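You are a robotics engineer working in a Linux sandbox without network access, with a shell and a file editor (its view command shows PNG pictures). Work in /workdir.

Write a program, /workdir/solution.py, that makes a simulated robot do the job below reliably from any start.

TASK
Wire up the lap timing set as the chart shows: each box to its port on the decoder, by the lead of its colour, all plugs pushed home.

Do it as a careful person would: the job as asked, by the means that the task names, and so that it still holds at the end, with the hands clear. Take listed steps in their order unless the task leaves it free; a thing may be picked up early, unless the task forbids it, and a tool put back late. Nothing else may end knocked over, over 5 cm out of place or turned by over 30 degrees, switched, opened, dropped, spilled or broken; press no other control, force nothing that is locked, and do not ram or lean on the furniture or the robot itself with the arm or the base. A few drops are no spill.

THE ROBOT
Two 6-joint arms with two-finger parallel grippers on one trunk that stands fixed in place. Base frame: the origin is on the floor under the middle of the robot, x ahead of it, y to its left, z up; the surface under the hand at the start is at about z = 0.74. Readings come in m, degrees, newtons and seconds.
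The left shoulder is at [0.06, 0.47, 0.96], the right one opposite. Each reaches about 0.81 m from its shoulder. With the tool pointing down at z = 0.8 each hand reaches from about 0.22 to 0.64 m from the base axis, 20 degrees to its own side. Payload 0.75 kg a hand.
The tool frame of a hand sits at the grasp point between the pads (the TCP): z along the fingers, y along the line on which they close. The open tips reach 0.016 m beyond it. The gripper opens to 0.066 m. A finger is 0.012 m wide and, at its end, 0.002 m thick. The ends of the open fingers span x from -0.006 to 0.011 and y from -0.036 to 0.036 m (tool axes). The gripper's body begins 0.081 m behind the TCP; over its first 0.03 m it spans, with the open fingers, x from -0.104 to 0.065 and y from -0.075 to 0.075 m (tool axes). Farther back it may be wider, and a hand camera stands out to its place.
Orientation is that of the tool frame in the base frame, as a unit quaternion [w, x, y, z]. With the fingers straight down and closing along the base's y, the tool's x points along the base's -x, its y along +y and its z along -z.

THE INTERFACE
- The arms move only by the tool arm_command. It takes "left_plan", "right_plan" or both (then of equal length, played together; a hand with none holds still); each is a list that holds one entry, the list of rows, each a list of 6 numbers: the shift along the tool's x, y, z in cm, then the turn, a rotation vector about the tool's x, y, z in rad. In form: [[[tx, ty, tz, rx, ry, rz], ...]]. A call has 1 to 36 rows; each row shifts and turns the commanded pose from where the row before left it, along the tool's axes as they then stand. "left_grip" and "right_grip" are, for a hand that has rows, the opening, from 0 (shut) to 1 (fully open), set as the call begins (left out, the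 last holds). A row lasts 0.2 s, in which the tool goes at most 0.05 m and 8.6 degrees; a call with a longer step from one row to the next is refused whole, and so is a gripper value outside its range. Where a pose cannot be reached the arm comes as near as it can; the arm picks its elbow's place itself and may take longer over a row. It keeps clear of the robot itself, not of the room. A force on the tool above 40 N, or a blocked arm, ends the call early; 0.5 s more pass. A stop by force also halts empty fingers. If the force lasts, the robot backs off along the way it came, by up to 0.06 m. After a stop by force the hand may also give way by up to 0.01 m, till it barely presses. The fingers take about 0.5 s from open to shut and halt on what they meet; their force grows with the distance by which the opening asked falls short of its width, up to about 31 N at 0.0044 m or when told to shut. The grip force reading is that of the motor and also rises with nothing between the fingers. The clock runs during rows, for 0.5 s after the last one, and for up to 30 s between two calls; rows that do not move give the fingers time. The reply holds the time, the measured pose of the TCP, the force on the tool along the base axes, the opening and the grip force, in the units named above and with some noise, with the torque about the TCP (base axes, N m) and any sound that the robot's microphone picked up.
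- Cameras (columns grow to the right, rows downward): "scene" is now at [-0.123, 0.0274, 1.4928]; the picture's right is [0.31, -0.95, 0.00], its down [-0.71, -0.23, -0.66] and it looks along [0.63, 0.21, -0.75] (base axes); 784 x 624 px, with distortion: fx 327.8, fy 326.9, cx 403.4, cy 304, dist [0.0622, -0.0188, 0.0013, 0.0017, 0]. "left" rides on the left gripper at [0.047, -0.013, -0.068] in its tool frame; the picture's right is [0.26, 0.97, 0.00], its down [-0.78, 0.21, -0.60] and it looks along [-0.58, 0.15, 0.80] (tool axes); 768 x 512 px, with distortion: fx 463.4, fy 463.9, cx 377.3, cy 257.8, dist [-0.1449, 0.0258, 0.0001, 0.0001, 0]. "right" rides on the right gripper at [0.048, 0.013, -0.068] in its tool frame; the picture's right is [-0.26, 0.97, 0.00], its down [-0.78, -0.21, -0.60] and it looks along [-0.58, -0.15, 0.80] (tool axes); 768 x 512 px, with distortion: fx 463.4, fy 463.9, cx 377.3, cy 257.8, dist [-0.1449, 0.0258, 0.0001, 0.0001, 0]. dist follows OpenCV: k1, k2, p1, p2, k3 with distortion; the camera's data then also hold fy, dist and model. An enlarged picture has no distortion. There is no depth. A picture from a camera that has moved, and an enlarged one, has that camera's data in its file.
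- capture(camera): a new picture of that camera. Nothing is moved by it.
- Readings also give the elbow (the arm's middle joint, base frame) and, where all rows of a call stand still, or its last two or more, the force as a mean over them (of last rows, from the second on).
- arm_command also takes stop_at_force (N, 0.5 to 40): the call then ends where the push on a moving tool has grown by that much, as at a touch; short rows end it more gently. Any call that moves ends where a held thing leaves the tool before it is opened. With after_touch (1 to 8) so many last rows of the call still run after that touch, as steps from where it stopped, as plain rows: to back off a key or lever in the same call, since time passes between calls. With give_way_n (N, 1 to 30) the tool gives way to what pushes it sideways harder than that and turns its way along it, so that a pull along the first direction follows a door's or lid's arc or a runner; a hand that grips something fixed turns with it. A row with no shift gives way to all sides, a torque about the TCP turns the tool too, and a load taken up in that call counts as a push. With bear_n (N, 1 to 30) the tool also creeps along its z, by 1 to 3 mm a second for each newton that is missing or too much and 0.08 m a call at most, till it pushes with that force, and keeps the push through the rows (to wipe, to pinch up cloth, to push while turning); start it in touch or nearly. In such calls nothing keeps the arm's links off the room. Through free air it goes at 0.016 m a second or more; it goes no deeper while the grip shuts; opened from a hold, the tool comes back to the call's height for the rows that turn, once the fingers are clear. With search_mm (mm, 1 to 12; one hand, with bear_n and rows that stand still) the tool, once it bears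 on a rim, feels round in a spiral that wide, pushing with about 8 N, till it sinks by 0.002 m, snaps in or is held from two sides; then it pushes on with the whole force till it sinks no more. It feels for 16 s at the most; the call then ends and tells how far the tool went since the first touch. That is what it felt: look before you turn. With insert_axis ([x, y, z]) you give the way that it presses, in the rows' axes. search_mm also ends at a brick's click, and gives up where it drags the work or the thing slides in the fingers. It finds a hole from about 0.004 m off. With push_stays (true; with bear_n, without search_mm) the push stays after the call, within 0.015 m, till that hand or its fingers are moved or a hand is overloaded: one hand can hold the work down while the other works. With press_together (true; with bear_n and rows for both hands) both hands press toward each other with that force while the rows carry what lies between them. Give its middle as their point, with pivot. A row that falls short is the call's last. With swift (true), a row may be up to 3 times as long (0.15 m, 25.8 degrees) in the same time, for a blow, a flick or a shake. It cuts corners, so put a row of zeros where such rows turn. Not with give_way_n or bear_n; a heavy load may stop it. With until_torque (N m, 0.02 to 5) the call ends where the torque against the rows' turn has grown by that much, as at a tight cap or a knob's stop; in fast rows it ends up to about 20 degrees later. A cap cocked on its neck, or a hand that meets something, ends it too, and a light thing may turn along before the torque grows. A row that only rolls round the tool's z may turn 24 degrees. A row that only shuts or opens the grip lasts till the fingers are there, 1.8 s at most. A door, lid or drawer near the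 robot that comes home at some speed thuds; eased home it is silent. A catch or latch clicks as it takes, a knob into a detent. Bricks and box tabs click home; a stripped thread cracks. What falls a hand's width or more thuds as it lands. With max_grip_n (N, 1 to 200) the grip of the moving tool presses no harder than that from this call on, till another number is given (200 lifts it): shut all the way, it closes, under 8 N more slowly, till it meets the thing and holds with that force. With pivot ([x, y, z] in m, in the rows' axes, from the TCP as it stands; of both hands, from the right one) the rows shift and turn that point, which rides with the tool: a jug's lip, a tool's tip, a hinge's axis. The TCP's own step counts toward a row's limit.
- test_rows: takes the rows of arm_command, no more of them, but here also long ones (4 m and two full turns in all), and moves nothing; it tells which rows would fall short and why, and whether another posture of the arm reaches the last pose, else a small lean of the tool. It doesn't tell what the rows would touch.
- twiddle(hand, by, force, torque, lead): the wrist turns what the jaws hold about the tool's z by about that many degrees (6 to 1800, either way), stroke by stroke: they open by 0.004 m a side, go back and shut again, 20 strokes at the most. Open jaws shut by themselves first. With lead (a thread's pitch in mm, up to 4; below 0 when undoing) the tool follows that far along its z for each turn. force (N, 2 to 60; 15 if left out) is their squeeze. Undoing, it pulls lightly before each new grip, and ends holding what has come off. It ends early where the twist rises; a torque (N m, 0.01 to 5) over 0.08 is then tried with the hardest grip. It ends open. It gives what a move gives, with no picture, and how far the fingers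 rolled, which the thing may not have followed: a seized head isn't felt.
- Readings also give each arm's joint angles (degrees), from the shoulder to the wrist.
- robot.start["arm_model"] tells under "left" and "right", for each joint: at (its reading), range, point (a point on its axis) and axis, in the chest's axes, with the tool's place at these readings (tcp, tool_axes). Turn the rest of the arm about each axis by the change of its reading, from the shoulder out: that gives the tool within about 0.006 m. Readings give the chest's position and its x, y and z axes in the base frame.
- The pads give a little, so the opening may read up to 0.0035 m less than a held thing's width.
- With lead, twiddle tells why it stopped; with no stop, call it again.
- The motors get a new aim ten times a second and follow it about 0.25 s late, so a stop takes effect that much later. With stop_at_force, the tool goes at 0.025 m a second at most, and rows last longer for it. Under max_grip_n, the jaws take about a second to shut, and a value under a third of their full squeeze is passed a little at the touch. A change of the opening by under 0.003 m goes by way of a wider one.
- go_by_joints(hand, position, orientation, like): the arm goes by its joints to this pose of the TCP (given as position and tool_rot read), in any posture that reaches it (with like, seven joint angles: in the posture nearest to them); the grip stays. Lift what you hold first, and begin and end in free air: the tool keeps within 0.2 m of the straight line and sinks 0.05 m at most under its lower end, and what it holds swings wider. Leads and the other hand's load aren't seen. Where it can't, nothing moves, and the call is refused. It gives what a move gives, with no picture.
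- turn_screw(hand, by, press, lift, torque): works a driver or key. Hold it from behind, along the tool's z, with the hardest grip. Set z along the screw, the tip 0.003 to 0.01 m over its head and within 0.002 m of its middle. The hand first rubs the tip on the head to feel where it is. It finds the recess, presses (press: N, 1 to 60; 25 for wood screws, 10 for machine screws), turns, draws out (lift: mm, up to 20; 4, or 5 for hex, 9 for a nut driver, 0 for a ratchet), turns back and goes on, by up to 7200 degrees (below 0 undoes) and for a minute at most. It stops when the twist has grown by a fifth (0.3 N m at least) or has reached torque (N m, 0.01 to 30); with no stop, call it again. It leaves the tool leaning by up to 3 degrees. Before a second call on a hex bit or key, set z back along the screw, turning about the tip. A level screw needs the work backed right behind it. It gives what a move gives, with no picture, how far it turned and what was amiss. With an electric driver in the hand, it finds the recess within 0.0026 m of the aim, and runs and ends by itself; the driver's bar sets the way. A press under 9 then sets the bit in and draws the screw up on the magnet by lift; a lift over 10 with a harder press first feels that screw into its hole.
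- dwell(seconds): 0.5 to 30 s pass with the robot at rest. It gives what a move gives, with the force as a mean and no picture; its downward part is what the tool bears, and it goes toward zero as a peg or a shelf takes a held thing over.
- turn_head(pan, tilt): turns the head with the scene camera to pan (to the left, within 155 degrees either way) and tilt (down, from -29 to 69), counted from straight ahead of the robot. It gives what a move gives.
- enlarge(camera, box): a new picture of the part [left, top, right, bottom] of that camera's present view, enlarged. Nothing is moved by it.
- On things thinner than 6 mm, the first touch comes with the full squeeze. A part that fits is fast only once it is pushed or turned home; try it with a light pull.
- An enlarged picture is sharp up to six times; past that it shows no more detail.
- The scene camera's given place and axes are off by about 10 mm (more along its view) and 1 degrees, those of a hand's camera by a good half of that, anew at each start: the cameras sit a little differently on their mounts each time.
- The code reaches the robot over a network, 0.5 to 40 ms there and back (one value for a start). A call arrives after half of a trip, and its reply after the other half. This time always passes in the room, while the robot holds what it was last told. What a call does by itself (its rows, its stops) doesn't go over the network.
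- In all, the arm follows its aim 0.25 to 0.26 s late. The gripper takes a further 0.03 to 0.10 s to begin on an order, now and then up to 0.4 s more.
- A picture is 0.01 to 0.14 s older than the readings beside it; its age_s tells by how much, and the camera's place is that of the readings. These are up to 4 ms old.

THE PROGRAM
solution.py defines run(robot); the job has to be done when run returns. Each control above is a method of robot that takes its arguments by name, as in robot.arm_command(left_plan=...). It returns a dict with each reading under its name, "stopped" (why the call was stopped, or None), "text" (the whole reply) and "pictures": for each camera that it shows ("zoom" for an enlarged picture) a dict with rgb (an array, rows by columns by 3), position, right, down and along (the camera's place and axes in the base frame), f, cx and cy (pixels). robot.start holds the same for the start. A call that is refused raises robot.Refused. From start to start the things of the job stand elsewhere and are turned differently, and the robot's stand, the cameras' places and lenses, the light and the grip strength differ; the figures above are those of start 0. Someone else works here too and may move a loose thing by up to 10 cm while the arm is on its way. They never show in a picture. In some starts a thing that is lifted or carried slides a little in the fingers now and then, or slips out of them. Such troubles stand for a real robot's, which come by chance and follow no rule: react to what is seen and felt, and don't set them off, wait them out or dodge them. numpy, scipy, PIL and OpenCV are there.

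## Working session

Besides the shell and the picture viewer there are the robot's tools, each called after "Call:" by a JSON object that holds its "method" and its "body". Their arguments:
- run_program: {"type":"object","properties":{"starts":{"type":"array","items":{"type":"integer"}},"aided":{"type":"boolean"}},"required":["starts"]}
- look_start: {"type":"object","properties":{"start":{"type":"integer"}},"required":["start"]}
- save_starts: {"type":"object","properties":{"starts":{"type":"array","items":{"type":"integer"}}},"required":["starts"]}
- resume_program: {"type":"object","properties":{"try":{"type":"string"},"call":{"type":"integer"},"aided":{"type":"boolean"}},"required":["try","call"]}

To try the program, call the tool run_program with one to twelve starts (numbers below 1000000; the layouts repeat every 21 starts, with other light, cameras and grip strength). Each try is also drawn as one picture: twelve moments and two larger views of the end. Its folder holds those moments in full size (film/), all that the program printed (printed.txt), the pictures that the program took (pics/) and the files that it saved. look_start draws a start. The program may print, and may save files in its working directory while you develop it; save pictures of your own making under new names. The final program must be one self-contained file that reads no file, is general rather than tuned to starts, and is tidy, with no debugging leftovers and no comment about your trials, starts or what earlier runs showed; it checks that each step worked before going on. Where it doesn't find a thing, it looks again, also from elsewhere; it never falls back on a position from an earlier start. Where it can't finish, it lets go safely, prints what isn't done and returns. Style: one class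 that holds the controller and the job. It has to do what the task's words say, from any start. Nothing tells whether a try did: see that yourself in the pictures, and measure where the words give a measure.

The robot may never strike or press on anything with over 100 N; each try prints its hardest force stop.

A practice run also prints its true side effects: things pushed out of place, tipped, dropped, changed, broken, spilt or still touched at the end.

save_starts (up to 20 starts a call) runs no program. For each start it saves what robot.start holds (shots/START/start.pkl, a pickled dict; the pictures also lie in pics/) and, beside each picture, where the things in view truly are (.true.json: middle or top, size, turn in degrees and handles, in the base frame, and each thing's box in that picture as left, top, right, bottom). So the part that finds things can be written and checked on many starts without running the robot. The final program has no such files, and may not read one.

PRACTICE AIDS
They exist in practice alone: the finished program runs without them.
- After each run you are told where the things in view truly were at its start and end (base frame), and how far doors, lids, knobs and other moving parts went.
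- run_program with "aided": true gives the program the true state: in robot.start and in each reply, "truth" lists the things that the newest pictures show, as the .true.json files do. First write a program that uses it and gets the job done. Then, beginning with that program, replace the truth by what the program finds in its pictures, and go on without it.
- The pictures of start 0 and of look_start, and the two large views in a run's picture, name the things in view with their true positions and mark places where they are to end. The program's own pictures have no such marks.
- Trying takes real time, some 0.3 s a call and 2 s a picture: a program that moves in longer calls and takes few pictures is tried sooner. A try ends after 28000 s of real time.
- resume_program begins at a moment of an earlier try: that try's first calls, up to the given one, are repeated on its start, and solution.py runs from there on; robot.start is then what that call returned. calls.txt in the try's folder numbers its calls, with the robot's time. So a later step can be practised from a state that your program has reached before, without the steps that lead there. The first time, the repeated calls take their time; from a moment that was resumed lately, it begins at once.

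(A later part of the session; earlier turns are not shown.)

```bash
cd /workdir && sed -n 1,400p p4.py
```

```text
    # ---- moving ----

    def joints_for(self, hand, pose, near):
        """The joint readings at which the tool truly has a pose; None where that is out of reach."""
        read = shifted(pose, *-self.state[FOOT[hand]]) @ inverse(twist(self.state[LOCAL[hand]]))
        joints = posture(self.chain[hand], read, near)
        return None if joints is None else joints - self.state[OFFSETS[hand]]

    def goal(self, hand, pose, near):
        """The joint readings for a pose, or for as near to its orientation as the wrist goes."""
        chain, joints = self.chain[hand], self.joints_for(hand, pose, near)
        if joints is None:
            raise Setback(f"the {hand} arm cannot reach {np.round(pose[:3, 3], 2)}")
        return place_tcp(chain, forward(chain, joints)[:3, 3], joints.clip(*(chain["limits"] + (0.02, -0.02)).T))

    def ease(self, hand, *poses, near=USUAL_JOINTS):
        """How far the arm stays from its limits on a short way through these poses; below zero if it cannot go it."""
        chain, least = self.chain[hand], np.inf
        corners = np.array([carry(inverse(self.rack()) @ pose, GRIPPER) for pose in poses])
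        if corners[..., 0].max() > -0.002 or corners[:, GRIPPER[:, 2] < 0, 2].min() < 0.012 - PORT_HEIGHT:
            return -1.0
        for index, pose in enumerate(poses):
            joints = self.joints_for(hand, pose, near)
            if joints is None or (carry(forward(chain, joints), GRIPPER)[:, ::2] < STAND).all(1).any():
                return -1.0
            change, near = joints - near, joints
            if abs(change[3] + change[5]) > 2.6 or index and np.abs(change).max() > 2.2:
                return -1.0
            least = min(least, margin(chain, joints))
        return least

    def send(self, hand, rows, **options):
        """One arm command. Returns why it fell short, if it did."""
        self.reading = self.robot.arm_command(**{hand + "_plan": [np.array(rows, float).tolist()]}, **options)
        self.sounds += [sound for sound in ("snap", "pop") if sound in self.reading.get("heard", "")]
        trouble = self.reading["stopped"] or "out of reach" in self.reading["text"] and "fell short of its way"
        if trouble:
            self.command[hand], self.aim[hand] = self.tcp(hand), self.joints(hand)
        return trouble

    def grip(self, hand, gap):
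        self.send(hand, np.zeros((3, 6)), **{hand + "_grip": gap / FULL_GAP})
        return self.reading[hand + "_finger_gap"]

    def rows_to(self, hand, aim, least=1):
        """Rows that take the arm's aim to other joint angles."""
        self.aim[hand] = aim.clip(*(self.chain[hand]["limits"] + (0.005, -0.005)).T)
        pose, rows = forward(self.chain[hand], self.aim[hand]), []
        step = untwist(inverse(self.command[hand]) @ pose)
        for left in range(int(max(np.linalg.norm(step[:3]) / 0.14, np.linalg.norm(step[3:]) / 0.047)) + least, 0, -1):
            step = untwist(inverse(self.command[hand]) @ pose) / left
            self.command[hand] = self.command[hand] @ twist(step)
            rows.append(np.r_[100 * step[3:], step[:3]])
        return rows

    def drive(self, hand, goals, **options):
        """Leads the arm through joint goals.

        The aim runs ahead of each big joint by what sag and friction swallow; each move sharpens that guess."""
        joints, (sag, play) = self.joints(hand), self.friction[hand]
        lag, sense, rows = (self.aim[hand] - joints)[:3], np.zeros(3), []
        for goal in goals:
            for station in waypoints(self.chain[hand], joints, goal, 0.04 if self.held is None else 0.025):
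                step, joints = (station - joints)[:3], station
                sense = np.where(np.abs(step) > 0.001, np.sign(step), sense)
                lag = np.where(np.abs(step) > 0.001, sag + play * sense, lag)
                rows += self.rows_to(hand, station + np.r_[lag, 0, 0, 0])
        for first in range(0, len(rows), 35):
            trouble = self.send(hand, rows[first:first + 35] + [np.zeros(6)], **options)
            if trouble:
                raise Setback(f"the {hand} arm: {trouble}")
        surprise = ((self.aim[hand] - self.joints(hand))[:3] - sag - play * sense).clip(-0.015, 0.015) * np.abs(sense)
        sag += (0.9 if len(rows) > 3 else 0.55) * surprise
        play += (0.0 if len(rows) > 3 else 0.3) * surprise * sense
        sag[:] = sag.clip(USUAL_FRICTION[0] - 0.03, USUAL_FRICTION[0] + 0.03)
        play[:] = play.clip(0.4 * USUAL_FRICTION[1], 1.6 * USUAL_FRICTION[1])

    def move(self, hand, *poses, **options):
        """Takes the tool through true poses."""
        goals = [self.joints(hand)]
        for pose in poses:
            goals.append(self.goal(hand, pose, goals[-1]))
        self.drive(hand, goals[1:], **options)

    def correction(self, hand, pose, point, gain=1.0):
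        """Joint angles that take a point of the tool from where it has got to on to where a pose has it,
        and the point's levers about the big joints."""
        joints = self.joints(hand)
        wrist = self.goal(hand, pose, joints)[3:]
        tool = self.tool_pose(hand, joints + np.r_[0, 0, 0, wrist - self.aim[hand][3:]], np.eye(4), self.state)
        jacobian = forward(self.chain[hand], joints, True)[1][:, :3]
        lever = jacobian[3:] + np.cross(jacobian[:3].T, tool[:3, :3] @ point).T
        return np.r_[joints[:3] + gain * np.linalg.solve(lever, carry(pose, point) - carry(tool, point)), wrist], lever

    def settle(self, hand, pose, point, tolerance, tries):
        """Nudges the arm until a point of the tool is where a pose has it, within a tolerance for each axis."""
        for _ in range(tries):
            if (np.abs(carry(pose, point) - carry(self.tool(hand), point)) < tolerance).all():
                return
            self.drive(hand, [self.correction(hand, pose, point, 0.9)[0]])

    def cruising(self, pose):
        """The pose at the height for travel, and so far from the fronts that the hand may turn."""
        depth = carry(inverse(self.rack()), pose[:3, 3])[0]
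        return shifted(pose, x=min(0, -0.105 - depth), z=max(0, (CREEP if self.caught else CRUISE) - pose[2, 3]))

    def fly(self, hand, pose, near=USUAL_JOINTS, **options):
        """Up, across and down to a pose, which is reached in the posture most like near."""
        goal = self.goal(hand, pose, near)
        for last in (False, False, True):
            rise = self.goal(hand, self.cruising(self.tool(hand)), self.joints(hand))
            try:
                return self.drive(hand, [rise, self.goal(hand, self.cruising(pose), goal), goal], **options)
            except Setback:
                if last or self.reading["stopped"]:
                    raise

    def park(self, hand):
        """Takes the hand out of the head camera's view and sets its wrist and its commanded pose right."""
        outward, chain = OUTWARD[hand], self.chain[hand]
        pose = pose_of(tool_axes(0.35 * outward, TILT), np.multiply(PARK, (1, outward, 1)))
        joints = posture(chain, pose, USUAL_JOINTS)
        with suppress(Setback):
            self.drive(hand, [place_tcp(chain, self.cruising(self.tool(hand))[:3, 3], self.joints(hand)), joints])
        with suppress(self.robot.Refused):
            turned = Rotation.from_matrix(pose[:3, :3]).as_quat(scalar_first=True)
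            self.reading = self.robot.go_by_joints(hand=hand, position=pose[:3, 3].tolist(), orientation=turned.tolist(),
                                                   like=np.insert(np.degrees(joints), 2, 0).tolist())
            self.command[hand], self.aim[hand] = (self.tcp(hand), self.joints(hand)) if self.reading["stopped"] else (pose, joints)

    # ---- looking ----

    def look(self, hand):
        view = self.make_view(hand, self.robot.capture(camera=hand)["pictures"][hand])
        view["marks"] = self.register(view)
        return view

    def aim_head(self, pan, tilt):
        self.reading = self.robot.turn_head(pan=pan, tilt=tilt)
        self.head = self.make_view("scene", self.robot.capture(camera="scene")["pictures"]["scene"])

    def survey(self):
        """Three enlarged pictures from the head that cover the table and the fronts."""
        self.overview = []
        for middle in (0.0, 0.36, -0.36):
            y = self.state[RACK][1] + middle
            corners = np.array([(x, y + side, z) for x, z in ((0.23, TABLE), (0.60, TABLE + 0.09)) for side in (-0.2, 0.2)])
            pixels = project(self.head, carry(inverse(self.head["pose"]), corners))
            size = np.array(self.head["rgb"].shape[1::-1])
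            half = size * (np.ptp(pixels, axis=0) / size).max() / 2
            centre = ((pixels.min(0) + pixels.max(0)) / 2).clip(half, size - half)
            box = np.r_[centre - half, centre + half].astype(int).tolist()
            view = self.make_view("scene", self.robot.enlarge(camera="scene", box=box)["pictures"]["zoom"])
            view["middle"], view["marks"] = (0.38, y), self.register(view)
            self.overview.append(view)

    def scout(self):
        """Pictures of the whole table from the hands."""
        views = []
        for hand, outward in OUTWARD.items():
            for x, y in ((0.42, 0.42), (0.42, 0.24), (0.40, 0.06), (0.28, 0.06), (0.28, 0.24), (0.34, 0.55)):
                with suppress(Setback):
                    self.fly(hand, pose_of(tool_axes(0, TILT), (x, outward * y, 0.95)), **{hand + "_grip": 1.0})
                    views.append(dict(self.look(hand), middle=(x + 0.03, outward * y)))
            self.park(hand)
        return views

    def calibrate(self, hand):
        """Shows the hand's camera the labels from many sides, and its own fingertips; tells whether it has seen enough."""
        outward, views = OUTWARD[hand], []
        for x, y, z, yaw, tilt in VIEWPOINTS:
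            pose = self.rack() @ pose_of(tool_axes(np.radians(outward * yaw), np.radians(tilt)), (x, outward * y, z))
            if self.ease(hand, pose) > 0.03 and (z > 0.08 or any(view["marks"] for view in views)):
                with suppress(Setback):
                    self.drive(hand, [self.goal(hand, pose, USUAL_JOINTS)], **{hand + "_grip": 0.45})
                    views.append(self.look(hand))
        self.park(hand)
        return sum(view["marks"] > 0 for view in views) >= 3 and self.register_fingers(hand, views)

    def loose_plugs(self, views):
        """The plugs that are seen lying, as many of each colour as it has open ports."""
        wanted = [colour for colour, _ in self.open_ports]
        colours = [colour for colour in LEADS if colour in wanted]
        found = distinct([plug for view in views for plug in self.find_plugs(view, colours, view["middle"], (0.18, 0.21))
                          if view["camera"] not in HANDS or self.fit_lying(view, plug)[1] > 0.5])
        return [plug for colour in colours for plug in [plug for plug in found if plug["colour"] == colour][:wanted.count(colour)]]

    def fit_lying(self, view, plug):
        """The pose that best explains a lying plug's outline, and how well it does. Its cable may hold it askew."""
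        colour, camera, fits = plug["colour"], self.camera_pose(view), []
        eye, place = camera[:3, 3], plug["pose"][:3, 3]
        for roll in np.radians((0, 25, -25, 90, 55, -55) if colour == "blue" else (0,)):
            for pitch in np.radians((0, -14, 14, -28)):
                pose = self.lying(colour, *place[:2], yaw_of(plug["pose"]), pitch, roll)
                pose[:3, 3] = place + (eye - place) * (pose[2, 3] - place[2]) / (eye[2] - place[2])
                shift, quality = fit_plug(view, inverse(camera) @ pose, colour, ON_TABLE, 14)
                fits.append((quality - 0.15 * abs(pitch) - 0.04 * (roll != 0), pose @ twist(shift)))
            quality, pose = max(fits, key=lambda fit: fit[0])
            if quality > 0.5:
                break
        return (pose, quality) if quality > 0.3 else (plug["pose"], 0.0)

    def spot_plug(self, view, plug, reach):
        """The plug as a hand's picture shows it, within reach of where it was thought to lie."""
        options = []
        for found in self.find_plugs(view, [plug["colour"]], plug["pose"][:3, 3], (reach, reach))[:3]:
            pose, quality = self.fit_lying(view, found)
            if quality or found["score"] > 0.9:
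                merit = found["score"] + quality - 6 * distance(pose, plug["pose"]) + 0.2 * pose[:3, 0] @ plug["pose"][:3, 0]
                options.append((merit, dict(plug, pose=pose)))
        if not options:
            raise Setback("the plug is not where it was seen")
        return max(options, key=lambda option: option[0])[1]

    def measure_held(self, hand, colour):
        """Takes a picture of the held plug and updates its pose in the hand. Tells whether the plug was made out,
        and at which places along it a cable lies over it."""
        self.check_held(hand, colour)
        view = self.look(hand)
        to_camera, fits = inverse(self.camera_in_tool(hand, self.state)), []
        for swing, slide, reach in ((0, 0, 20), (0, 0, 50), (0, 0.007, 25), (0, -0.007, 25),
                                    (0.26, 0, 25), (-0.26, 0, 25), (0.52, 0, 25), (-0.52, 0, 25)):
            held = swung(self.held, swing) @ pose_of(at=(slide, 0, 0))
            shift, quality = fit_plug(view, to_camera @ held, colour, IN_HAND, reach)
            shift = shift if swing else shift - shift.clip(-FIT_NOISE, FIT_NOISE)
            doubt = (0.12 if colour == "blue" else 0.06) * (swing != 0) + 0.04 * (slide != 0)
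            fits.append((quality - doubt, held @ twist(shift)))
        quality, held = max(fits, key=lambda fit: fit[0])
        if quality > 0.33:
            self.held = held
        places = overlaid(view, to_camera @ self.held, colour)
        self.caught = len(places) > 1
        return quality > 0.33, places

    def check_held(self, hand, colour):
        if self.reading[hand + "_finger_gap"] < BODIES[colour][1] - 0.005:
            self.held = None
            raise Setback("the plug has slipped out of the fingers")

    def check_sitting(self, port, sound):
        """Makes sure that the plug is held as it must be to go into a port; sound tells whether the grasp seems so.

        Once many fresh grasps have been turned down, every other doubtful one is left for the push to judge."""
        wary = self.setbacks[port] < 6 or self.setbacks[port] % 2
        if wary and self.caught:
            raise Setback("a cable hangs on the plug")
        if wary and not sound or abs(tilt_of(self.held) - TILT) > 0.28:
            raise Setback("the plug does not sit well in the fingers")
        if carry(inverse(self.held), FINGER)[:, 0].max() > BODY_LENGTH / 2 - 0.0015:
            raise Setback("the plug has slid in the fingers")

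    # ---- planning ----

    def seat(self, port, roll=0.0, gap=0.0):
        """A plug's pose when it is home in a port, or this far short of it."""
        colour, side = port
        return self.rack() @ pose_of(turn((roll, 0, 0)), (-BODY_LENGTH / 2 - gap, LEADS[colour][side], 0))

    def settled(self, plug, steepest=0.6):
        """A lying plug's pose without what cannot be told from above: a roll, a slight pitch, a slight gap to the table."""
        pose, pitch = plug["pose"], pitch_of(plug["pose"])
        pitch = np.clip(pitch * ramp(abs(pitch), 0.07, 0.105), -0.6, steepest)
        lying = self.lying(plug["colour"], *pose[:2, 3], yaw_of(pose), pitch)
        return shifted(lying, z=max(0, pose[2, 3] - lying[2, 3] - 0.001))

    def choose_roll(self, hand, port, grasp):
        """The easiest roll of the hand about a plug that goes into a port, as (cost, roll); None if there is none.
        A stretched arm feels its own friction as a great force, which leaves it little to push with."""
        options = []
        for roll in np.radians((0,) if port[0] == "blue" else (0, 10, -10, 20, -20, 30, -30)):
            home = self.seat(port, roll) @ grasp
            ease = self.ease(hand, home, self.seat(port, roll, LEADS[port[0]]["pin"][0] + GATE) @ grasp)
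            if ease > 0.05:
                stretch = 1 / np.sin(self.joints_for(hand, home, USUAL_JOINTS)[2] / 2)
                options.append((0.2 * abs(roll) + max(0, 0.2 - ease) + 0.8 * max(0, stretch - 1.5), roll))
                if options[-1][0] <= 0.2 * abs(roll):
                    break
        return min(options, default=None)

    def takers(self, port):
        """The hands that serve a port well, each with its cost and its roll."""
        rolls = {hand: roll for hand in HANDS if (roll := self.choose_roll(hand, port, grasp_of(port[0])))}
        return {hand: roll for hand, roll in rolls.items() if roll[0] < min(rolls.values())[0] + 0.4}

    def hold(self, plug, tilt, skew, along=-0.002):
        """The tool's pose on a lying plug. It follows the plug's pitch as far as the table allows."""
        return self.settled(plug, 0.05) @ grasp_of(plug["colour"], tilt, along, skew)

    def choose_skew(self, hand, plug, style=USUAL_STYLE, least=0.04):
        """The easiest turn of the hand against a lying plug, as (cost, skew); None if there is none.
        The plug follows it as the fingers shut."""
        (tilt, flip, near), options = style, []
        for skew in np.radians((0, 7, -7, 14, -14, 22, -22, 30, -30, 38, -38)):
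            tool = self.hold(plug, tilt, flip + skew)
            ease = self.ease(hand, tool, shifted(tool, z=HOVER), near=near)
            if ease > least:
                options.append((0.3 * abs(skew) + max(0, 0.14 - ease), flip + skew))
            if ease > 0.14:
                break
        return min(options, default=None)

    def partner(self, port):
        """The pose of the loose plug at the other end of a port's lead, if there is one."""
        return next((plug["pose"] for plug, other in self.pairs if other[0] == port[0] and other != port), None)

    def hazard(self, colour, pose, port):
        """How surely (0 to 1) the finished cable of one colour will be in the way of a plug of another, which lies
        at this pose and goes to this port: it lies over the plug, or it parts the two plugs so that the leads will clasp."""
        course, to_rack, partner = drape(colour), inverse(self.rack()), self.partner(port)

        def inside(plug, along=0.0):
            return cv2.pointPolygonTest(course, tuple(1000 * carry(to_rack @ plug, (along, 0, 0))[:2]), True) / 1000

        def cover(plug):
            return ramp(-min(abs(inside(plug, along)) for along in (-0.012, 0.008, tip_of(port[0]))), -0.034, -0.018)
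        parted = partner is not None and cover(partner) < 0.5 and inside(pose) * inside(partner) < 0
        return max(cover(pose), (0.8 if parted else 0.2) * (inside(pose) * inside(self.seat(port)) < 0))

    def drag(self, plug, port):
        """How far a plug's partner is dragged when the plug goes to its port first; worse if it must pass the partner,
        which puts a loop into the cable."""
        partner, seat = self.partner(port), self.seat(port)
        if partner is None:
            return 0.0
        passing = np.sign((partner - plug["pose"])[1, 3]) * (seat - partner)[1, 3] > -0.03
        return distance(seat, partner) - SLACK + 0.5 * passing

    def pairings(self, plugs):
        """Which plug may go to which port. The left plug of a lead takes the left port, so that no loop forms."""
        pairs = []
        for plug in plugs:
            ports = sorted((port for port in self.open_ports if port[0] == plug["colour"]), key=lambda port: LEADS[port[0]][port[1]])
            for other in plugs:
                if other["colour"] == plug["colour"] and other is not plug:
                    ahead = plug["pose"][:3, 0] + other["pose"][:3, 0] + (0.3, 0, 0)
                    ports = [ports[int(np.cross(ahead, (plug["pose"] - other["pose"])[:3, 3])[2] > 0)]]
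            pairs += [(plug, port) for port in ports if self.setbacks[port] < PATIENCE]
        return pairs

    def choose_order(self):
        """The order of the leads in which finished cables are least in the way. A lead that is begun comes first."""
        colours = [colour for colour in LEADS if any(port[0] == colour for _, port in self.pairs)]
        hazards = [(port[0], {colour: self.hazard(colour, plug["pose"], port) for colour in colours}) for plug, port in self.pairs]
        drags = {colour: min(self.drag(plug, port) for plug, port in self.pairs if port[0] == colour) for colour in colours}
        haste = {colour: 20 * any(port not in self.open_ports for port in PORTS if port[0] == colour)
                 + 30 * max(0, drags[colour] - 0.02) + 0.1 * (colour == "blue") for colour in colours}

        def cost(order):
            covered = sum(max((by[earlier] for earlier in order[:order.index(colour)]), default=0) for colour, by in hazards)
            return covered + sum(haste[colour] * place for place, colour in enumerate(order))
        return min(permutations(colours), key=cost)

    def choose_job(self):
        """The next plug, its port and the hand that takes it there; no hand if it has to be set aside first."""
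        self.order = self.choose_order()
        colour = self.order[0]
        in_the_way = [(self.hazard(colour, plug["pose"], port) - 0.1 * self.setbacks[port], plug, port)
                      for plug, port in self.pairs if port[0] != colour and self.setbacks[port] < 3]
        hazard, plug, port = max(in_the_way, key=lambda entry: entry[0], default=(0, None, None))
        if hazard > 0.5:
            return plug, port, None
        plug, port = min((pair for pair in self.pairs if pair[1][0] == colour),
                         key=lambda pair: self.drag(*pair) + 0.1 * self.setbacks[pair[1]])
        hands = [(roll[0] + skew[0], hand) for hand, roll in self.takers(port).items() if (skew := self.choose_skew(hand, plug))]
        return plug, port, min(hands)[1] if hands else None

    def clutter(self, pose, colour):
        """How much of the other leads the head has seen around a place on the table."""
        view = min(self.overview, key=lambda view: abs(view["middle"][1] - pose[1, 3]))
        points = np.insert(patch((-0.035, tip_of(colour) + 0.005), (-0.024, 0.024)), 2, 0, axis=1)
        return paint_at(view, inverse(self.camera_pose(view)) @ pose, points, set(LEADS) - {colour}).mean()

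    def spot_cost(self, spot, pose, port):
        """How bad a spot is for the plug that now has this pose and is meant for this port."""
        colour, partner, yaw = port[0], self.partner(port), yaw_of(spot)
        other_end = next(self.seat(other) for other in PORTS if other[0] == colour and other != port)
        mate = other_end if partner is None else partner
        way = np.linalg.norm((spot - pose)[:2, 3])
        apart = (spot - mate)[1, 3] * np.sign((self.seat(port) - other_end)[1, 3])
        earlier = [other for other in LEADS if other not in self.order[self.order.index(colour):]]
        crossed = sum((plug["pose"] - pose)[1, 3] * (spot - plug["pose"])[1, 3] > 0 for plug, other in self.pairs if other[0] in earlier)
        return (max(way, 0.17 - 2.5 * way) + 0.3 * distance(spot, self.seat(port)) + 0.08 * abs(yaw) + 0.05 * abs(yaw - yaw_of(pose))
                + 3 * self.clutter(spot, colour) + 0.3 * crossed
                + 0.5 * max((self.hazard(other, spot, port) for other in earlier), default=0)
                + 0.4 * ramp(-apart, -0.03, -0.015) + 0.4 * ramp(-distance(spot, mate), -0.05, -0.035)
                + 3 * max(0, apart + 0.04 - SLACK, distance(spot, other_end) - SLACK))

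    def choose_spot(self, pose, port, holds):
        """Where to lay the plug that has this pose, and by which of the holds: each is a hand, its joint angles and its
        pose in the plug's frame. The spot is clear, and if it can be, one from which the plug may go to its port."""
        colour, yaw, takers = port[0], yaw_of(pose), self.takers(port)
        spots = [self.lying(colour, self.state[RACK][0] - back, pose[1, 3] + aside, turned)
                 for back in (0.06, 0.08, 0.10, 0.125, 0.155) for aside in np.arange(-0.36, 0.37, 0.015)
                 for turned in (-0.5, 0.0, 0.5) + ((yaw / 2, yaw) if abs(yaw) > 1.2 else ())]
        ranked = sorted(((self.spot_cost(spot, pose, port), spot) for spot in spots), key=lambda entry: entry[0])
        bearable = np.inf if colour == self.order[0] else ranked[0][0] + 0.12

        def takeable(spot):
            tools = [shifted(spot @ grasp_of(colour, skew=skew), -0.008, aside) for skew in (-0.1, 0.1) for aside in (-0.012, 0.012)]
```

```bash
cd /workdir && sed -n 400,800p p4.py
```

```text
            tools = [shifted(spot @ grasp_of(colour, skew=skew), -0.008, aside) for skew in (-0.1, 0.1) for aside in (-0.012, 0.012)]
            return any(all(self.ease(taker, tool) > 0.05 for tool in tools) for taker in takers)
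        for _, spot in chain_of((entry for entry in ranked if entry[0] < bearable and takeable(entry[1])), ranked):
            for hold in holds:
                hand, near, grasp = hold
                if self.ease(hand, shifted(spot @ grasp, z=0.03), spot @ grasp, near=near) > 0.04:
                    return spot, hold
        raise Setback("there is no place to lay the plug")

    def choose_mover(self, plug, port):
        """The hand and the style of grasp that can set a plug aside."""
        options = []
        for hand in HANDS:
            for style in STYLES:
                tilt, flip, near = style
                if skew := self.choose_skew(hand, plug, style):
                    joints = self.joints_for(hand, self.hold(plug, tilt, skew[1]), near)
                    options.append((skew[0] + 0.1 * (TILT - tilt), (hand, joints, grasp_of(port[0], tilt, skew=flip)), style))
        options.sort(key=lambda option: option[0])
        chosen = self.choose_spot(plug["pose"], port, [hold for _, hold, _ in options])[1]
        return next((hold[0], style) for _, hold, style in options if hold is chosen)

    # ---- taking and laying plugs ----

    def grasp(self, hand, plug, style, along):
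        """The tool's pose for taking a lying plug, and the order for the fingers' opening."""
        skew = self.choose_skew(hand, plug, style, least=0.0)
        if not skew:
            raise Setback(f"the plug lies out of the {hand} hand's reach")
        gap = (BODIES[plug["colour"]][0] + 0.014 * abs(np.sin(skew[1]))) / abs(np.cos(skew[1])) + 0.011
        return self.hold(plug, style[0], skew[1], along), {hand + "_grip": gap / FULL_GAP}

    def pick(self, hand, plug, port, style=USUAL_STYLE):
        """Homes in on a lying plug, grasps it where no cable is in the way, and lifts it.
        Tells whether the grasp is sound: the plug is made out in the fingers, and a round one is held below its middle."""
        colour = plug["colour"]
        tool, opening = self.grasp(hand, plug, style, -0.002)
        self.fly(hand, shifted(tool, z=HOVER), style[2], **opening)
        seen = self.spot_plug(self.look(hand), plug, 0.025)["pose"]
        plug = dict(plug, pose=self.lying(colour, *seen[:2, 3], yaw_of(seen)))
        tool, opening = self.grasp(hand, plug, style, -0.002)
        self.move(hand, shifted(tool, z=CLOSE_LOOK), **opening)
        view = self.look(hand)
        plug = self.spot_plug(view, plug, 0.015)
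        to_camera = inverse(self.camera_pose(view)) @ self.settled(plug)
        along = min((-0.002, -0.005, 0.001, -0.008),
                    key=lambda along: round(flanks(view, to_camera, (along - 0.012, along + 0.006)).sum() / 0.003))
        tool, opening = self.grasp(hand, plug, style, along)
        self.move(hand, shifted(tool, z=0.014), **opening)
        self.settle(hand, shifted(tool, z=0.014), FINGERTIPS, (0.002, 0.002, 0.005), 2)
        width = self.shut_on(hand, tool)
        if min(abs(width - side) for side in BODIES[colour]) > 0.0016:
            self.send(hand, np.zeros((2, 6)), **opening)
            width = self.shut_on(hand, shifted(tool, z=0.0035))
        if width > BODIES[colour][0] + 0.006:
            raise Setback("the fingers shut on something else")
        self.held = between_pads(inverse(self.tool(hand)) @ self.settled(plug))
        self.check_held(hand, colour)
        self.misses[port] = 0
        if width < BODIES[colour][0] - 0.0025 and colour == "blue":
            self.topple(hand, port)
            raise Setback("the plug lay on its edge")
        deep = colour == "blue" or carry(inverse(self.held), FINGER)[:, 2].min() < -0.002
        self.lift(hand, colour, overlaid(view, to_camera, colour), CLOSE_LOOK)
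        recognised, places = self.measure_held(hand, colour)
        if self.caught and self.lift(hand, colour, places, 0.0):
            recognised, _ = self.measure_held(hand, colour)
        if abs(self.reading[hand + "_finger_gap"] + PAD_GIVE - BODIES[colour][0]) > 0.0016:
            self.caught = True
            raise Setback("the fingers do not hold the plug alone")
        return recognised and deep

    def shut_on(self, hand, tool):
        """Shuts the fingers at a pose; returns the width of what they hold."""
        self.move(hand, tool)
        self.settle(hand, tool, FINGERTIPS, (0.003, 0.003, 0.0015), 3)
        return self.grip(hand, 0.0) + PAD_GIVE

    def lift(self, hand, colour, places, height):
        """Lifts the held plug. If a cable lies across it ahead of the fingers, at these places, it is first drawn out
        from under that; tells whether it was. A cable that runs between the fingers would only be torn along."""
        tool, pads = shifted(self.tool(hand), z=0.004), carry(inverse(self.held), PADS)[0]
        way, across = [tool], len(places) > 1 and places.min() > pads + 0.002
        if across:
            back = (tool @ self.held)[:3, 0] * (-1, -1, 0) * (tip_of(colour) - places.min() + 0.02)
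            way += [shifted(tool, *share * back) for share in (1.0, 0.7, 0.4)
                    if self.ease(hand, shifted(tool, *share * back), near=self.joints(hand)) > 0][:1]
        self.move(hand, *way, shifted(way[-1], z=height))
        return across

    def topple(self, hand, port):
        """Rolls a flat plug that is held by its edges past its tipping point, this way or that, and lets it sink flat."""
        plug, grasp = shifted(self.tool(hand) @ self.held, z=0.035), inverse(self.held)
        tools = [plug @ pose_of(turn((roll * (-1) ** self.setbacks[port], 0, 0))) @ grasp for roll in (0.9, -0.9, 0.75, -0.75)]
        self.move(hand, plug @ grasp, *[tool for tool in tools if self.ease(hand, tool, near=self.joints(hand)) > -0.1][:1])
        self.let_go(hand)

    def set_aside(self, hand, port):
        """Lays the held plug on a clear spot, drawing it forward so that its cable trails behind."""
        self.check_held(hand, port[0])
        near, tilt = self.joints(hand), tilt_of(self.held)
        excess = tilt - np.clip(tilt, 0, TILT)
        grasp = inverse(swung(self.held, excess))
        spot, _ = self.choose_spot(self.tool(hand) @ self.held, port, [(hand, near, grasp)])
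        tool = shifted(spot @ grasp, z=0.001 + 0.02 * abs(excess))
        behind = shifted(tool, *spot[:3, 0] * -0.03 + 0.03 * UP)
        self.fly(hand, behind if self.ease(hand, behind, tool, near=near) > 0 else shifted(tool, z=0.03), near)
        self.move(hand, shifted(tool, z=0.008))
        self.settle(hand, tool, FINGERTIPS, (0.004, 0.004, 0.002), 2)
        self.let_go(hand)

    def let_go(self, hand):
        """Opens the fingers and draws them back along themselves."""
        self.held, self.caught = None, False
        self.grip(hand, 0.027)
        tool = self.tool(hand)
        self.move(hand, shifted(tool, *-0.03 * tool[:3, 2] + 0.01 * UP))

    # ---- fetching a plug that has strayed ----

    def pinches(self, colour, cable, point, others):
        """The ways to take a cable near one of its points, and none of the others: a hand, its posture and its pose."""
        around = cable[np.linalg.norm((cable - point) * (1, 1, 0.6), axis=1) < 0.018]
        run = np.linalg.svd((around - around.mean(0))[:, :2])[2][0]
        stretch = dict(colour=colour, pose=pose_of(turn(np.arctan2(run[1] * np.sign(run[0]), abs(run[0])) * UP), around.mean(0)))
        depth, options = np.clip(stretch["pose"][2, 3] - self.table() - 0.012, 0, 0.008), []
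        clearances = ((others, (0.008, 0.011, 0.04)), (self.seated(), (0.02, 0.03, 0.048)))
        for hand, style in product(HANDS, STYLES):
            if len(around) > 3 and (skew := self.choose_skew(hand, stretch, style)):
                tool = shifted(self.hold(stretch, style[0], skew[1], along=0.002), z=-0.002) @ pose_of(at=(0, 0, depth))
                if not any((np.abs(carry(inverse(tool), points) - (0, 0, -0.022)) < room).all(1).any() for points, room in clearances):
                    options.append((skew[0], hand, style[2], tool))
        return [option[1:] for option in sorted(options, key=lambda option: option[0])]

    def choose_pull(self, port, views):
        """How to draw a port's plug into the open by its cable, without tugging at the lead's other end:
        a hand, its posture, its pose on the cable and its pose afterwards."""
        colour = port[0]
        cable, others = (self.cable_points(views, colours) for colours in ([colour], set(LEADS) - {colour}))
        if len(cable) < 10:
            raise Setback("its cable is not to be seen")
        anchors = [carry(self.seat(other), (-0.025, 0, 0)) for other in PORTS if other[0] == colour and other not in self.open_ports]
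        run = run_along(cable, anchors[0] if anchors else cable[cable[:, 0].argmin()])
        cable, run = cable[np.isfinite(run)], run[np.isfinite(run)]
        lost = cable[run.argmax()]
        ends = np.array([(x, lost[1] + aside, self.table() + 0.03) for aside in np.arange(-0.15, 0.16, 0.03)
                         for x in np.linspace(0.35, self.state[RACK][0] - 0.08, 5)])
        merits = np.linalg.norm((ends - lost)[:, :2], axis=1) - 0.4 * np.abs(ends - lost)[:, 1]
        for anchor in anchors:
            apart = (ends - anchor)[:, 1] * np.sign(self.seat(port)[1, 3] - anchor[1])
            merits += np.minimum(apart, 0.15 * apart)
        for reach in np.arange(run.max() - 0.01 * (self.setbacks[port] % 3), 0.05 * len(anchors), -0.012):
            point = cable[np.abs(run - reach).argmin()]
            for hand, near, tool in self.pinches(colour, cable, point, others):
                for end in ends[np.argsort(-merits)]:
                    pulled = pose_of(tool[:3, :3], end)
                    if (np.linalg.norm(end - lost) > np.linalg.norm(point - lost) + 0.06
                            and all(np.linalg.norm(end - anchor) < 0.85 * reach for anchor in anchors)
                            and self.ease(hand, tool, pulled, near=near) > 0):
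                        return hand, near, tool, pulled
        raise Setback("there is no place to take its cable")

    def retrieve(self, port, views):
        """Draws a plug that cannot be seen or reached out into the open by its cable."""
        hand, near, tool, pulled = self.choose_pull(port, views)
        try:
            self.fly(hand, shifted(tool, z=0.03), near, **{hand + "_grip": 0.02 / FULL_GAP})
            self.settle(hand, shifted(tool, z=0.03), FINGERTIPS, (0.002, 0.002, 0.005), 2)
            if not 0.0016 < self.shut_on(hand, tool) < 0.007:
                raise Setback("the fingers have missed its cable")
            self.move(hand, shifted(tool, z=0.015), shifted(pulled, z=0.03), pulled)
        finally:
            self.give_up(hand, port)
            self.park(hand)

    # ---- plugging in ----

    def offering(self, port, roll, place):
        """The tool's pose that has the held plug's tip at a place, counted from a port's mouth in the rack's axes."""
        return shifted(self.seat(port, roll, LEADS[port[0]]["pin"][0]), *self.rack()[:3, :3] @ place) @ inverse(self.held)

    def tip(self, hand, port):
        """Where the held plug's tip is, counted likewise."""
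        return carry(inverse(self.seat(port)) @ self.tool(hand) @ self.held, (tip_of(port[0]), 0, 0)) - (BODY_LENGTH / 2, 0, 0)

    def press(self, hand, port, roll, place, force):
        """Leads the tip a short step on to a place, and lets it lean with a force (N). Returns where it has got to.

        The arm is ten times stiffer along itself than across, so the force is made joint by joint."""
        goal, lever = self.correction(hand, self.offering(port, roll, place), carry(self.held, (tip_of(port[0]), 0, 0)))
        sag, play = self.friction[hand]
        lag = sag + play * ((goal - self.joints(hand))[:3] / 0.001).clip(-1, 1) + (self.rack()[:3, :3] @ force) @ lever / STIFFNESS
        self.send(hand, self.rows_to(hand, goal + np.r_[lag, 0, 0, 0], least=2) + [np.zeros(6)])
        self.check_held(hand, port[0])
        return self.tip(hand, port)

    def feel(self, hand, port, roll, height):
        """Wipes the tip lightly across the port. Returns the depth at which it met the front, or None if it did not catch."""
        outward, point = OUTWARD[hand], carry(self.held, (tip_of(port[0]), 0, 0))
        aside = 0.0012 * outward
        self.move(hand, self.offering(port, roll, (-0.010, aside, height)))
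        for depth, tries in ((-0.0065, 1), (-0.0035, 3)):
            self.settle(hand, self.offering(port, roll, (depth, aside, height)), point, (0.0018, 0.002, 0.0013), tries)
        tip = self.press(hand, port, roll, (0, aside, height), (3, 0, 0))
        touch, aside = tip[0], tip[1]
        for step in range(8):
            before, aside = tip, outward * (min(outward * tip[1], outward * aside) - 0.0012)
            tip = self.press(hand, port, roll, (tip[0] + 0.001, aside, height), (6, -1.8 * outward, 0))
            if step == 0 and abs(tip[1]) > 0.0015:
                touch = tip[0]
            if tip[0] - touch > 0.001 or outward * (before[1] - tip[1]) < 0.0004 and abs(tip[1]) < 0.0025:
                return touch
            if outward * tip[1] < -0.0035:
                break
        return None

    def push_home(self, hand, port, roll, touch):
        """Pushes the plug on, harder where it sticks, and eases off again; tells whether it has snapped home."""
        pin, start, force, snaps = LEADS[port[0]]["pin"][0], self.tip(hand, port), 9, self.sounds.count("snap")
        tip = start
        for _ in range(40):
            before, step = tip, 0.002 if touch + 0.002 < tip[0] < pin - 0.014 else 0.001
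            tip = self.press(hand, port, roll, tip + (step, 0, 0), (force, 0, 0))
            force += 3 * (tip[0] - before[0] < 0.0005)
            skidded = tip[0] < touch + 0.003 and np.linalg.norm((tip - start)[1:]) > 0.003
            if self.sounds.count("snap") > snaps or skidded or force > (27 if touch + 0.0025 < tip[0] < pin - 0.001 else 15):
                break
        if self.sounds.count("snap") > snaps:
            tip = self.press(hand, port, roll, tip + (0.0005, 0, 0), (12, 0, 0))
        self.press(hand, port, roll, tip, (0, 0, 0))
        return self.sounds.count("snap") > snaps

    def withdraw(self, hand, port, roll):
        """Draws the held plug straight out of a port; tells whether it came. One that holds fast has latched."""
        tip, stuck = self.tip(hand, port), 0
        while tip[0] > 0.0045:
            before, tip = tip, self.press(hand, port, roll, tip - (0.002, 0, 0), (-6, 0, 0))
            stuck += before[0] - tip[0] < 0.0005
            if stuck > 3:
                self.press(hand, port, roll, tip, (0, 0, 0))
                return False
        self.move(hand, self.offering(port, roll, (-0.010, *tip[1:])), self.offering(port, roll, (-GATE, 0, 0.012)))
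        return True

    def plug_in(self, hand, port):
        """Carries the held plug to a port and pushes it home."""
        easiest = self.choose_roll(hand, port, inverse(self.held))
        if not easiest:
            raise Setback(f"the {hand} hand cannot bring the plug to its port")
        roll = easiest[1]
        self.fly(hand, self.offering(port, roll, (-GATE, 0, 0.012)))
        for height in (0.0003, 0.0003, -0.002, 0.0025, -0.0035, 0.004):
            self.check_sitting(port, self.measure_held(hand, port[0])[0])
            if self.ease(hand, self.offering(port, roll, (LEADS[port[0]]["pin"][0], 0, 0)), near=self.joints(hand)) < 0:
                raise Setback("the plug has swung in the fingers")
            touch = self.feel(hand, port, roll, height)
            if touch is not None and self.push_home(hand, port, roll, touch) or not self.withdraw(hand, port, roll):
                self.open_ports.remove(port)
                return self.let_go(hand)
        raise Setback("the plug does not go into its port")

    # ---- checking the ports ----

    def shortfall(self, hand, port):
        """Looks at a port from above. Returns how far the plug in it is from home; None if there is no plug."""
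        colour, pin = port[0], LEADS[port[0]]["pin"][0]
        tool = shifted(self.seat(port) @ grasp_of(colour, along=-0.008), z=0.045)
        if distance(self.tool(hand), tool) > 0.2:
            self.fly(hand, tool, **{hand + "_grip": 0.6})
        else:
            self.move(hand, tool, **{hand + "_grip": 0.6})
        view = self.look(hand)
        seat = inverse(self.camera_pose(view)) @ self.seat(port)
        merit, gap = max((shoulder(view, seat @ pose_of(at=(-gap, aside, 0)), colour), gap)
                         for gap in np.arange(-0.002, pin, 0.00025) for aside in (-0.001, 0, 0.001))
        return gap if merit > 0.5 else None

    def reseat(self, hand, port, roll, gap):
        """Takes hold of a plug that sticks in its port and pushes it home."""
        plug = self.seat(port, roll, gap)
        tool = plug @ grasp_of(port[0], along=-0.004)
        above = shifted(tool, *-0.02 * tool[:3, 2])
        self.move(hand, above, **{hand + "_grip": 0.028 / FULL_GAP})
        self.settle(hand, above, FINGERTIPS, (0.003, 0.002, 0.003), 2)
        self.move(hand, tool)
        self.settle(hand, tool, FINGERTIPS, (0.002, 0.001, 0.002), 3)
        self.grip(hand, 0.0)
        self.held = between_pads(inverse(self.tool(hand)) @ plug)
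        try:
            self.push_home(hand, port, roll, 0.0)
        finally:
            self.let_go(hand)

    def inspect(self):
        """Looks at every port closely, pushes home what is not, and notes which ports are still open."""
        rolls = {port: self.takers(port) for port in PORTS}
        for hand in HANDS:
            ports = [port for port in PORTS if rolls[port] and min(rolls[port], key=rolls[port].get) == hand]
            for port in sorted(ports, key=lambda port: -OUTWARD[hand] * LEADS[port[0]][port[1]]):
                with suppress(Setback):
                    gap = self.shortfall(hand, port)
                    if gap is not None and gap > HOME:
                        self.reseat(hand, port, rolls[port][hand][1], gap)
                        gap = self.shortfall(hand, port)
                    self.open_ports = [other for other in self.open_ports if other != port]
                    if gap is None or gap > 2 * HOME:
                        self.open_ports.append(port)
            self.park(hand)

    # ---- the job ----

    def prepare(self):
        """Finds the rack and calibrates the cameras and the arms on it."""
        for hand in HANDS:
            self.park(hand)
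        for pan, tilt in ((0.0, 48.0), (10.0, 42.0), (-10.0, 54.0)):
            self.aim_head(pan, tilt)
            self.survey()
            if any(view["marks"] for view in self.overview):
                break
        else:
            raise Setback("the decoder is not to be seen")
        for hand in HANDS:
            if not (self.calibrate(hand) or self.calibrate(hand)):
                raise Setback(f"the {hand} camera does not make out the labels or the fingertips")

    def work(self, plug, port, hand):
        """Takes one plug to its port, or sets it aside. Whatever happens, the hand ends empty and parked."""
        self.misses[port] += 1
        try:
            if hand:
                self.check_sitting(port, self.pick(hand, plug, port))
                self.plug_in(hand, port)
            else:
                self.setbacks[port] += 1
                hand, style = self.choose_mover(plug, port)
                self.pick(hand, plug, port, style)
                self.set_aside(hand, port)
        except Setback as setback:
            print(f"{port[0]} lead, {port[1]} end: {setback}")
            self.setbacks[port] += 1
            if hand:
                self.give_up(hand, port)
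        if hand:
            self.park(hand)

    def give_up(self, hand, port):
        """Lays down what the hand still holds, and opens it."""
        for _ in range(2):
            with suppress(Setback):
                if self.held is not None:
                    return self.set_aside(hand, port)
        with suppress(Setback):
            self.let_go(hand)

    def strayed(self, views):
        """Notes which plugs lie where. Returns an open port for which there is none to be had, if there is one."""
        self.pairs = self.pairings(self.loose_plugs(views))
        served = [port for _, port in self.pairs if self.misses[port] < 2]
        return next((port for port in self.open_ports if port not in served and self.setbacks[port] < PATIENCE), None)

    def wire(self):
        """Goes on plugging as long as a port is open and worth another try."""
        while any(self.setbacks[port] < PATIENCE for port in self.open_ports) and sum(self.setbacks.values()) < 3 * PATIENCE:
            self.survey()
            views = self.overview + (self.scout() if self.strayed(self.overview) else [])
            port = self.strayed(views)
            if not port:
                self.work(*self.choose_job())
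                continue
            try:
                self.retrieve(port, views)
            except Setback as setback:
                print(f"{port[0]} lead, {port[1]} end: {setback}")
            self.setbacks[port] += 1
            self.misses[port] = 0

    def run(self):
        try:
            self.prepare()
            for _ in range(4):
                self.wire()
                pops = self.sounds.count("pop")
                self.inspect()
                if not self.open_ports and self.sounds.count("pop") == pops:
                    break
        except Setback as setback:
            print(f"Stopping: {setback}")
        for colour, side in self.open_ports:
            print(f"Not done: the {colour} lead is not plugged home in the {side}.")


def run(robot):
    Wirer(robot).run()
```

```bash
cd /workdir && cat tr.sh && cat dev.py | head -120 && ls runs | tail -30
```

```text
#!/bin/bash
# tr.sh 18_4 from to [pattern to drop]
r=$(printf "%03d" ${1%_*}); awk -v a=$2 -v b=$3 '$1+0>=a && $1+0<=b' runs/${r}_start${1#*_}/trace.txt | grep -v "look marks${4:+\|$4}" | sed 's/np.int64//; s/np\.//g; s/stopped in row [0-9]* ([a-z ]*): //; s/(the readings.*//; s/  */ /g; s/ dq \[[^]]*\]//; s/sitting,hooked//' | cut -c1-150
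"""Development wrapper: logs calls, keeps views, prints short traces."""
import pickle, time, traceback
import numpy as np, cv2
SRC=''.join(open('/workdir/'+f).read() for f in('p1.py','p3.py','p4.py'))
exec(compile(SRC,'core','exec'))
np.set_printoptions(precision=1,suppress=True,linewidth=200)
_print=print
class Spy:
    def __init__(s,r,log,start=None): s.r=r; s.start=start or r.start; s.Refused=r.Refused; s.n=0; s.log=log; s.truth=None
    def __getattr__(s,name):
        def f(**kw):
            try: rep=getattr(s.r,name)(**kw)
            except s.Refused as e:
                s.n+=1; s.log.append(dict(n=s.n,call=name,kw=kw,rep={'text':'REFUSED '+str(e)})); s.owner.t('REFUSED',name,e); s.owner.events.append('refused'); raise
            s.n+=1
            if rep.get('truth'): s.truth=rep['truth']
            s.log.append(dict(n=s.n,call=name,kw=kw,rep={k:v for k,v in rep.items() if k!='pictures'}))
            return rep
        return f
class Dev(Wirer):
    def __init__(s,robot,resume=None):
        s.log=[]; s.lines=open('trace.txt','w'); s.views=[]; s.brief=[]; s.events=[]
        snap=pickle.load(open('/workdir/runs/%s/snap%03d.pkl'%resume,'rb')) if resume else None
        super().__init__(Spy(robot,s.log,snap and snap['start'])); s.robot.owner=s
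        if snap:
            s.__dict__.update(snap['dict']); s.robot.n=resume[1]; s.resumed=True
        global print
        print=lambda *a,**k:(s.t('PRINT',*a),None if 'file' in k or ' end: ' in str(a[0]) else _print(*a),s.events.append(str(a[0]).split(': ')[-1][:38].replace('the ','').replace(' ','_')))
    def t(s,*a): _print(s.robot.n,*a,file=s.lines,flush=True)
    def snap(s):
        d={k:v for k,v in s.__dict__.items() if k not in('robot','log','lines','views','overview','words','details','brief','events','head')}
        d['head']={k:v for k,v in s.head.items() if k not in('paint','grey')}
        d['reading']={k:v for k,v in s.reading.items() if k!='pictures'}
        pickle.dump(dict(dict=d,start={k:v for k,v in s.robot.start.items() if k!='pictures'}),open('snap%03d.pkl'%s.robot.n,'wb'))
    def survey(s):
        s.snap(); super().survey()
    def make_view(s,camera,picture):
        v=super().make_view(camera,picture)
        s.views.append(dict(n=s.robot.n,camera=camera,meta={k:x for k,x in picture.items() if k!='rgb'},reading={k:x for k,x in s.reading.items() if k not in('pictures','truth')},state=s.state.copy(),cov=s.cov.copy(),held=s.held,open=list(s.open_ports),truth=s.robot.truth,mount=dict(s.mount)))
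        cv2.imwrite(f'v{s.robot.n:03d}.jpg',picture['rgb'][...,::-1],[1,96]); return v
    def register_fingers(s,hand,views):
        b=s.state.copy(); r=super().register_fingers(hand,views); s.t('FINGERS',hand,r,(s.state-b)[MOUNT[hand]]*1000)
        if not r: s.events.append('nofingers')
        return r
    def look(s,hand):
        v=super().look(hand); s.t('  look marks',v['marks']); return v
    def send(s,hand,rows,**o):
        r=super().send(hand,rows,**o)
        if r: s.t('    TROUBLE',r); s.events.append('stop')
        if s.reading.get('heard'): s.t('    heard',s.reading['heard'])
        if 'pop' in s.reading.get('heard',''): s.events.append('POP')
        return r
    def drive(s,hand,goals,**o):
        q0=s.joints(hand); fr=s.friction[hand].copy()
        try: super().drive(hand,goals,**o)
        finally:
            q=s.joints(hand); ch=s.chain[hand]; A,B=forward(ch,q),forward(ch,goals[-1])
            s.log[-1].update(hand=hand,q0=q0,goals=goals,q=q,aim=s.aim[hand].copy(),fr=fr)
            s.t('    drive',hand[0],np.round(B[:3,3]*1000).astype(int),'err',(A-B)[:3,3]*1000,'rot %.1f'%np.degrees(np.linalg.norm(untwist(inverse(B)@A)[:3])),'q',np.round(np.degrees(q)).astype(int),'dq',np.degrees(q-goals[-1])[3:],'F',s.reading[hand+'_wrist_force'],s.reading['stopped'] or '')
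    def spot_plug(s,view,plug,reach):
        p=super().spot_plug(view,plug,reach); s.t('  spot',p['pose'][:3,3]*1000,'yaw %.0f pitch %.0f'%(np.degrees(yaw_of(p['pose'])),np.degrees(np.arcsin(p['pose'][2,0]))),s.true(p['colour'],p['pose'])); return p
    def true(s,c,pose):
        T=[t for t in s.robot.truth or [] if t['name']==c+' plug']
        if not T: return ''
        cen=carry(pose,((LEADS[c]['pin'][0]-.01)/2,0,0)); t=min(T,key=lambda t:np.linalg.norm(cen-t['centre']))
        return 'TRUTH err %s yaw %.0f tilt %s'%((cen-t['centre'])*1000,(t['yaw']+270)%360-180,t.get('tilt'))
    def measure_held(s,hand,colour):
        b=s.held; r=super().measure_held(hand,colour); d=untwist(inverse(b)@s.held)
        s.t('  held',bool(r[0]),np.round(r[1][[0,-1]]*1000) if len(r[1]) else '',np.degrees(d[1:3]),d[3:]*1000,'tilt %.0f pitch %.0f'%(np.degrees(tilt_of(s.held)),np.degrees(pitch_of(s.tool(hand)@s.held))),'gap',s.reading[hand+'_finger_gap'],s.true(colour,s.tool(hand)@s.held))
        if s.caught: s.events.append('hook')
        return r
    def choose_order(s):
        o=super().choose_order(); s.t('ORDER',''.join(c[0] for c in o),' '.join('%s%s:%.1f'%(p[0][0],p[1][0],s.hazard(o[0],g['pose'],p)) for g,p in s.pairs if p[0]!=o[0] and s.hazard(o[0],g['pose'],p)>0)); return o
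    def withdraw(s,*a):
        r=super().withdraw(*a)
        if not r: s.t('  STUCK'); s.events.append('stuck')
        return r
    def grip(s,hand,gap):
        g=super().grip(hand,gap); s.t('  grip',gap,g); return g
    def press(s,hand,port,roll,place,force):
        tip=super().press(hand,port,roll,place,force)
        s.t('      press',np.array(place)*1000,force,'->',tip*1000,'F',s.reading[hand+'_wrist_force']); return tip
    def feel(s,hand,port,roll,height):
        r=super().feel(hand,port,roll,height); s.t('  FEEL h',height*1000,'roll %.0f'%np.degrees(roll),r and round(r*1000,1))
        if r is None: s.events.append('nocatch')
        return r
    def push_home(s,hand,port,roll,touch):
        ok=super().push_home(hand,port,roll,touch); s.t('  PUSH',ok,s.tip(hand,port)*1000)
        if not ok: s.events.append('miss')
        return ok
    def lift(s,hand,colour,places,height):
        r=super().lift(hand,colour,places,height)
        if len(places)>1: s.t('  COVERED',np.round(places[[0,-1]]*1000),r); s.events.append('across' if r else 'along')
        return r
    def shortfall(s,hand,port):
        g=super().shortfall(hand,port); s.t('  SHORTFALL',port,hand,g and round(g*1000,1)); s.gaps.append('-' if g is None else '%.1f'%(g*1000)); return g
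    def reseat(s,*a): s.brief.append('RESEAT'); super().reseat(*a)
    def retrieve(s,port,views):
        s.brief.append(f'{s.robot.n}:TUG{port[0][0]}{port[1][0]}'); s.t('TUG',port); super().retrieve(port,views)
    def choose_pull(s,*a):
        r=super().choose_pull(*a); s.t('  PULL',r[0],r[2][:3,3]*1000,r[2][:3,2],r[3][:3,3]*1000); return r
    def scout(s): s.brief.append('SCOUT'); s.t('SCOUT'); return super().scout()
    def inspect(s):
        s.snap(); s.t('INSPECT'); s.gaps=[]; s.events=[]; n=s.robot.n; super().inspect(); s.brief.append(f"{n}:gaps[{' '.join(s.gaps)}]{''.join('+'+e for e in s.events)}")
    def loose_plugs(s,views):
        P=super().loose_plugs(views); s.t('SURVEY',[v['marks'] for v in views],' '.join('%s(%d,%d,%d|%.1f)'%(p['colour'][0],*(p['pose'][:2,3]*1000),np.degrees(yaw_of(p['pose'])),p['score']) for p in sorted(P,key=lambda p:-p['pose'][1,3]))); return P
    def choose_mover(s,plug,port):
        r=super().choose_mover(plug,port); s.t('MOVER',r[0],np.degrees(r[1][:2]),np.degrees(r[1][2])); return r
    def choose_spot(s,pose,port,holds):
        r=super().choose_spot(pose,port,holds); s.t('  SPOT',r[0][:2,3]*1000,round(np.degrees(yaw_of(r[0])))); return r
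    def work(s,plug,port,hand):
        s.events=[]; n=s.robot.n; s.t('JOB',port,hand,plug['pose'][:2,3]*1000,round(np.degrees(yaw_of(plug['pose']))))
        super().work(plug,port,hand); s.brief.append(f"{n}:{port[0][0]}{port[1][0]}{(hand or 'shift')[0].upper()}{'!' if hand and port in s.open_ports else ''}{''.join('+'+e for e in s.events)}")
        if s.robot.n>s.limit: raise RuntimeError('too many calls')
    limit=900; resumed=False
    def prepare(s):
        if s.resumed: return
        super().prepare(); s.t('RACK',s.state[:3]*1000,np.degrees(s.state[3]),[np.degrees(s.state[OFFSETS[h]]) for h in HANDS])
        if s.events: s.brief.append('prep+'+'+'.join(s.events))
    def go(s,what=None):
025_start24
025_start27
026_start13
026_start17
026_start19
026_start27
027_start100
027_start101
027_start102
027_start103
027_start104
027_start105
027_start106
027_start107
027_start108
027_start109
027_start110
027_start111
028_start109
028_start110
028_start112
028_start113
028_start114
028_start115
028_start116
028_start117
028_start118
028_start119
028_start120
028_start121
```

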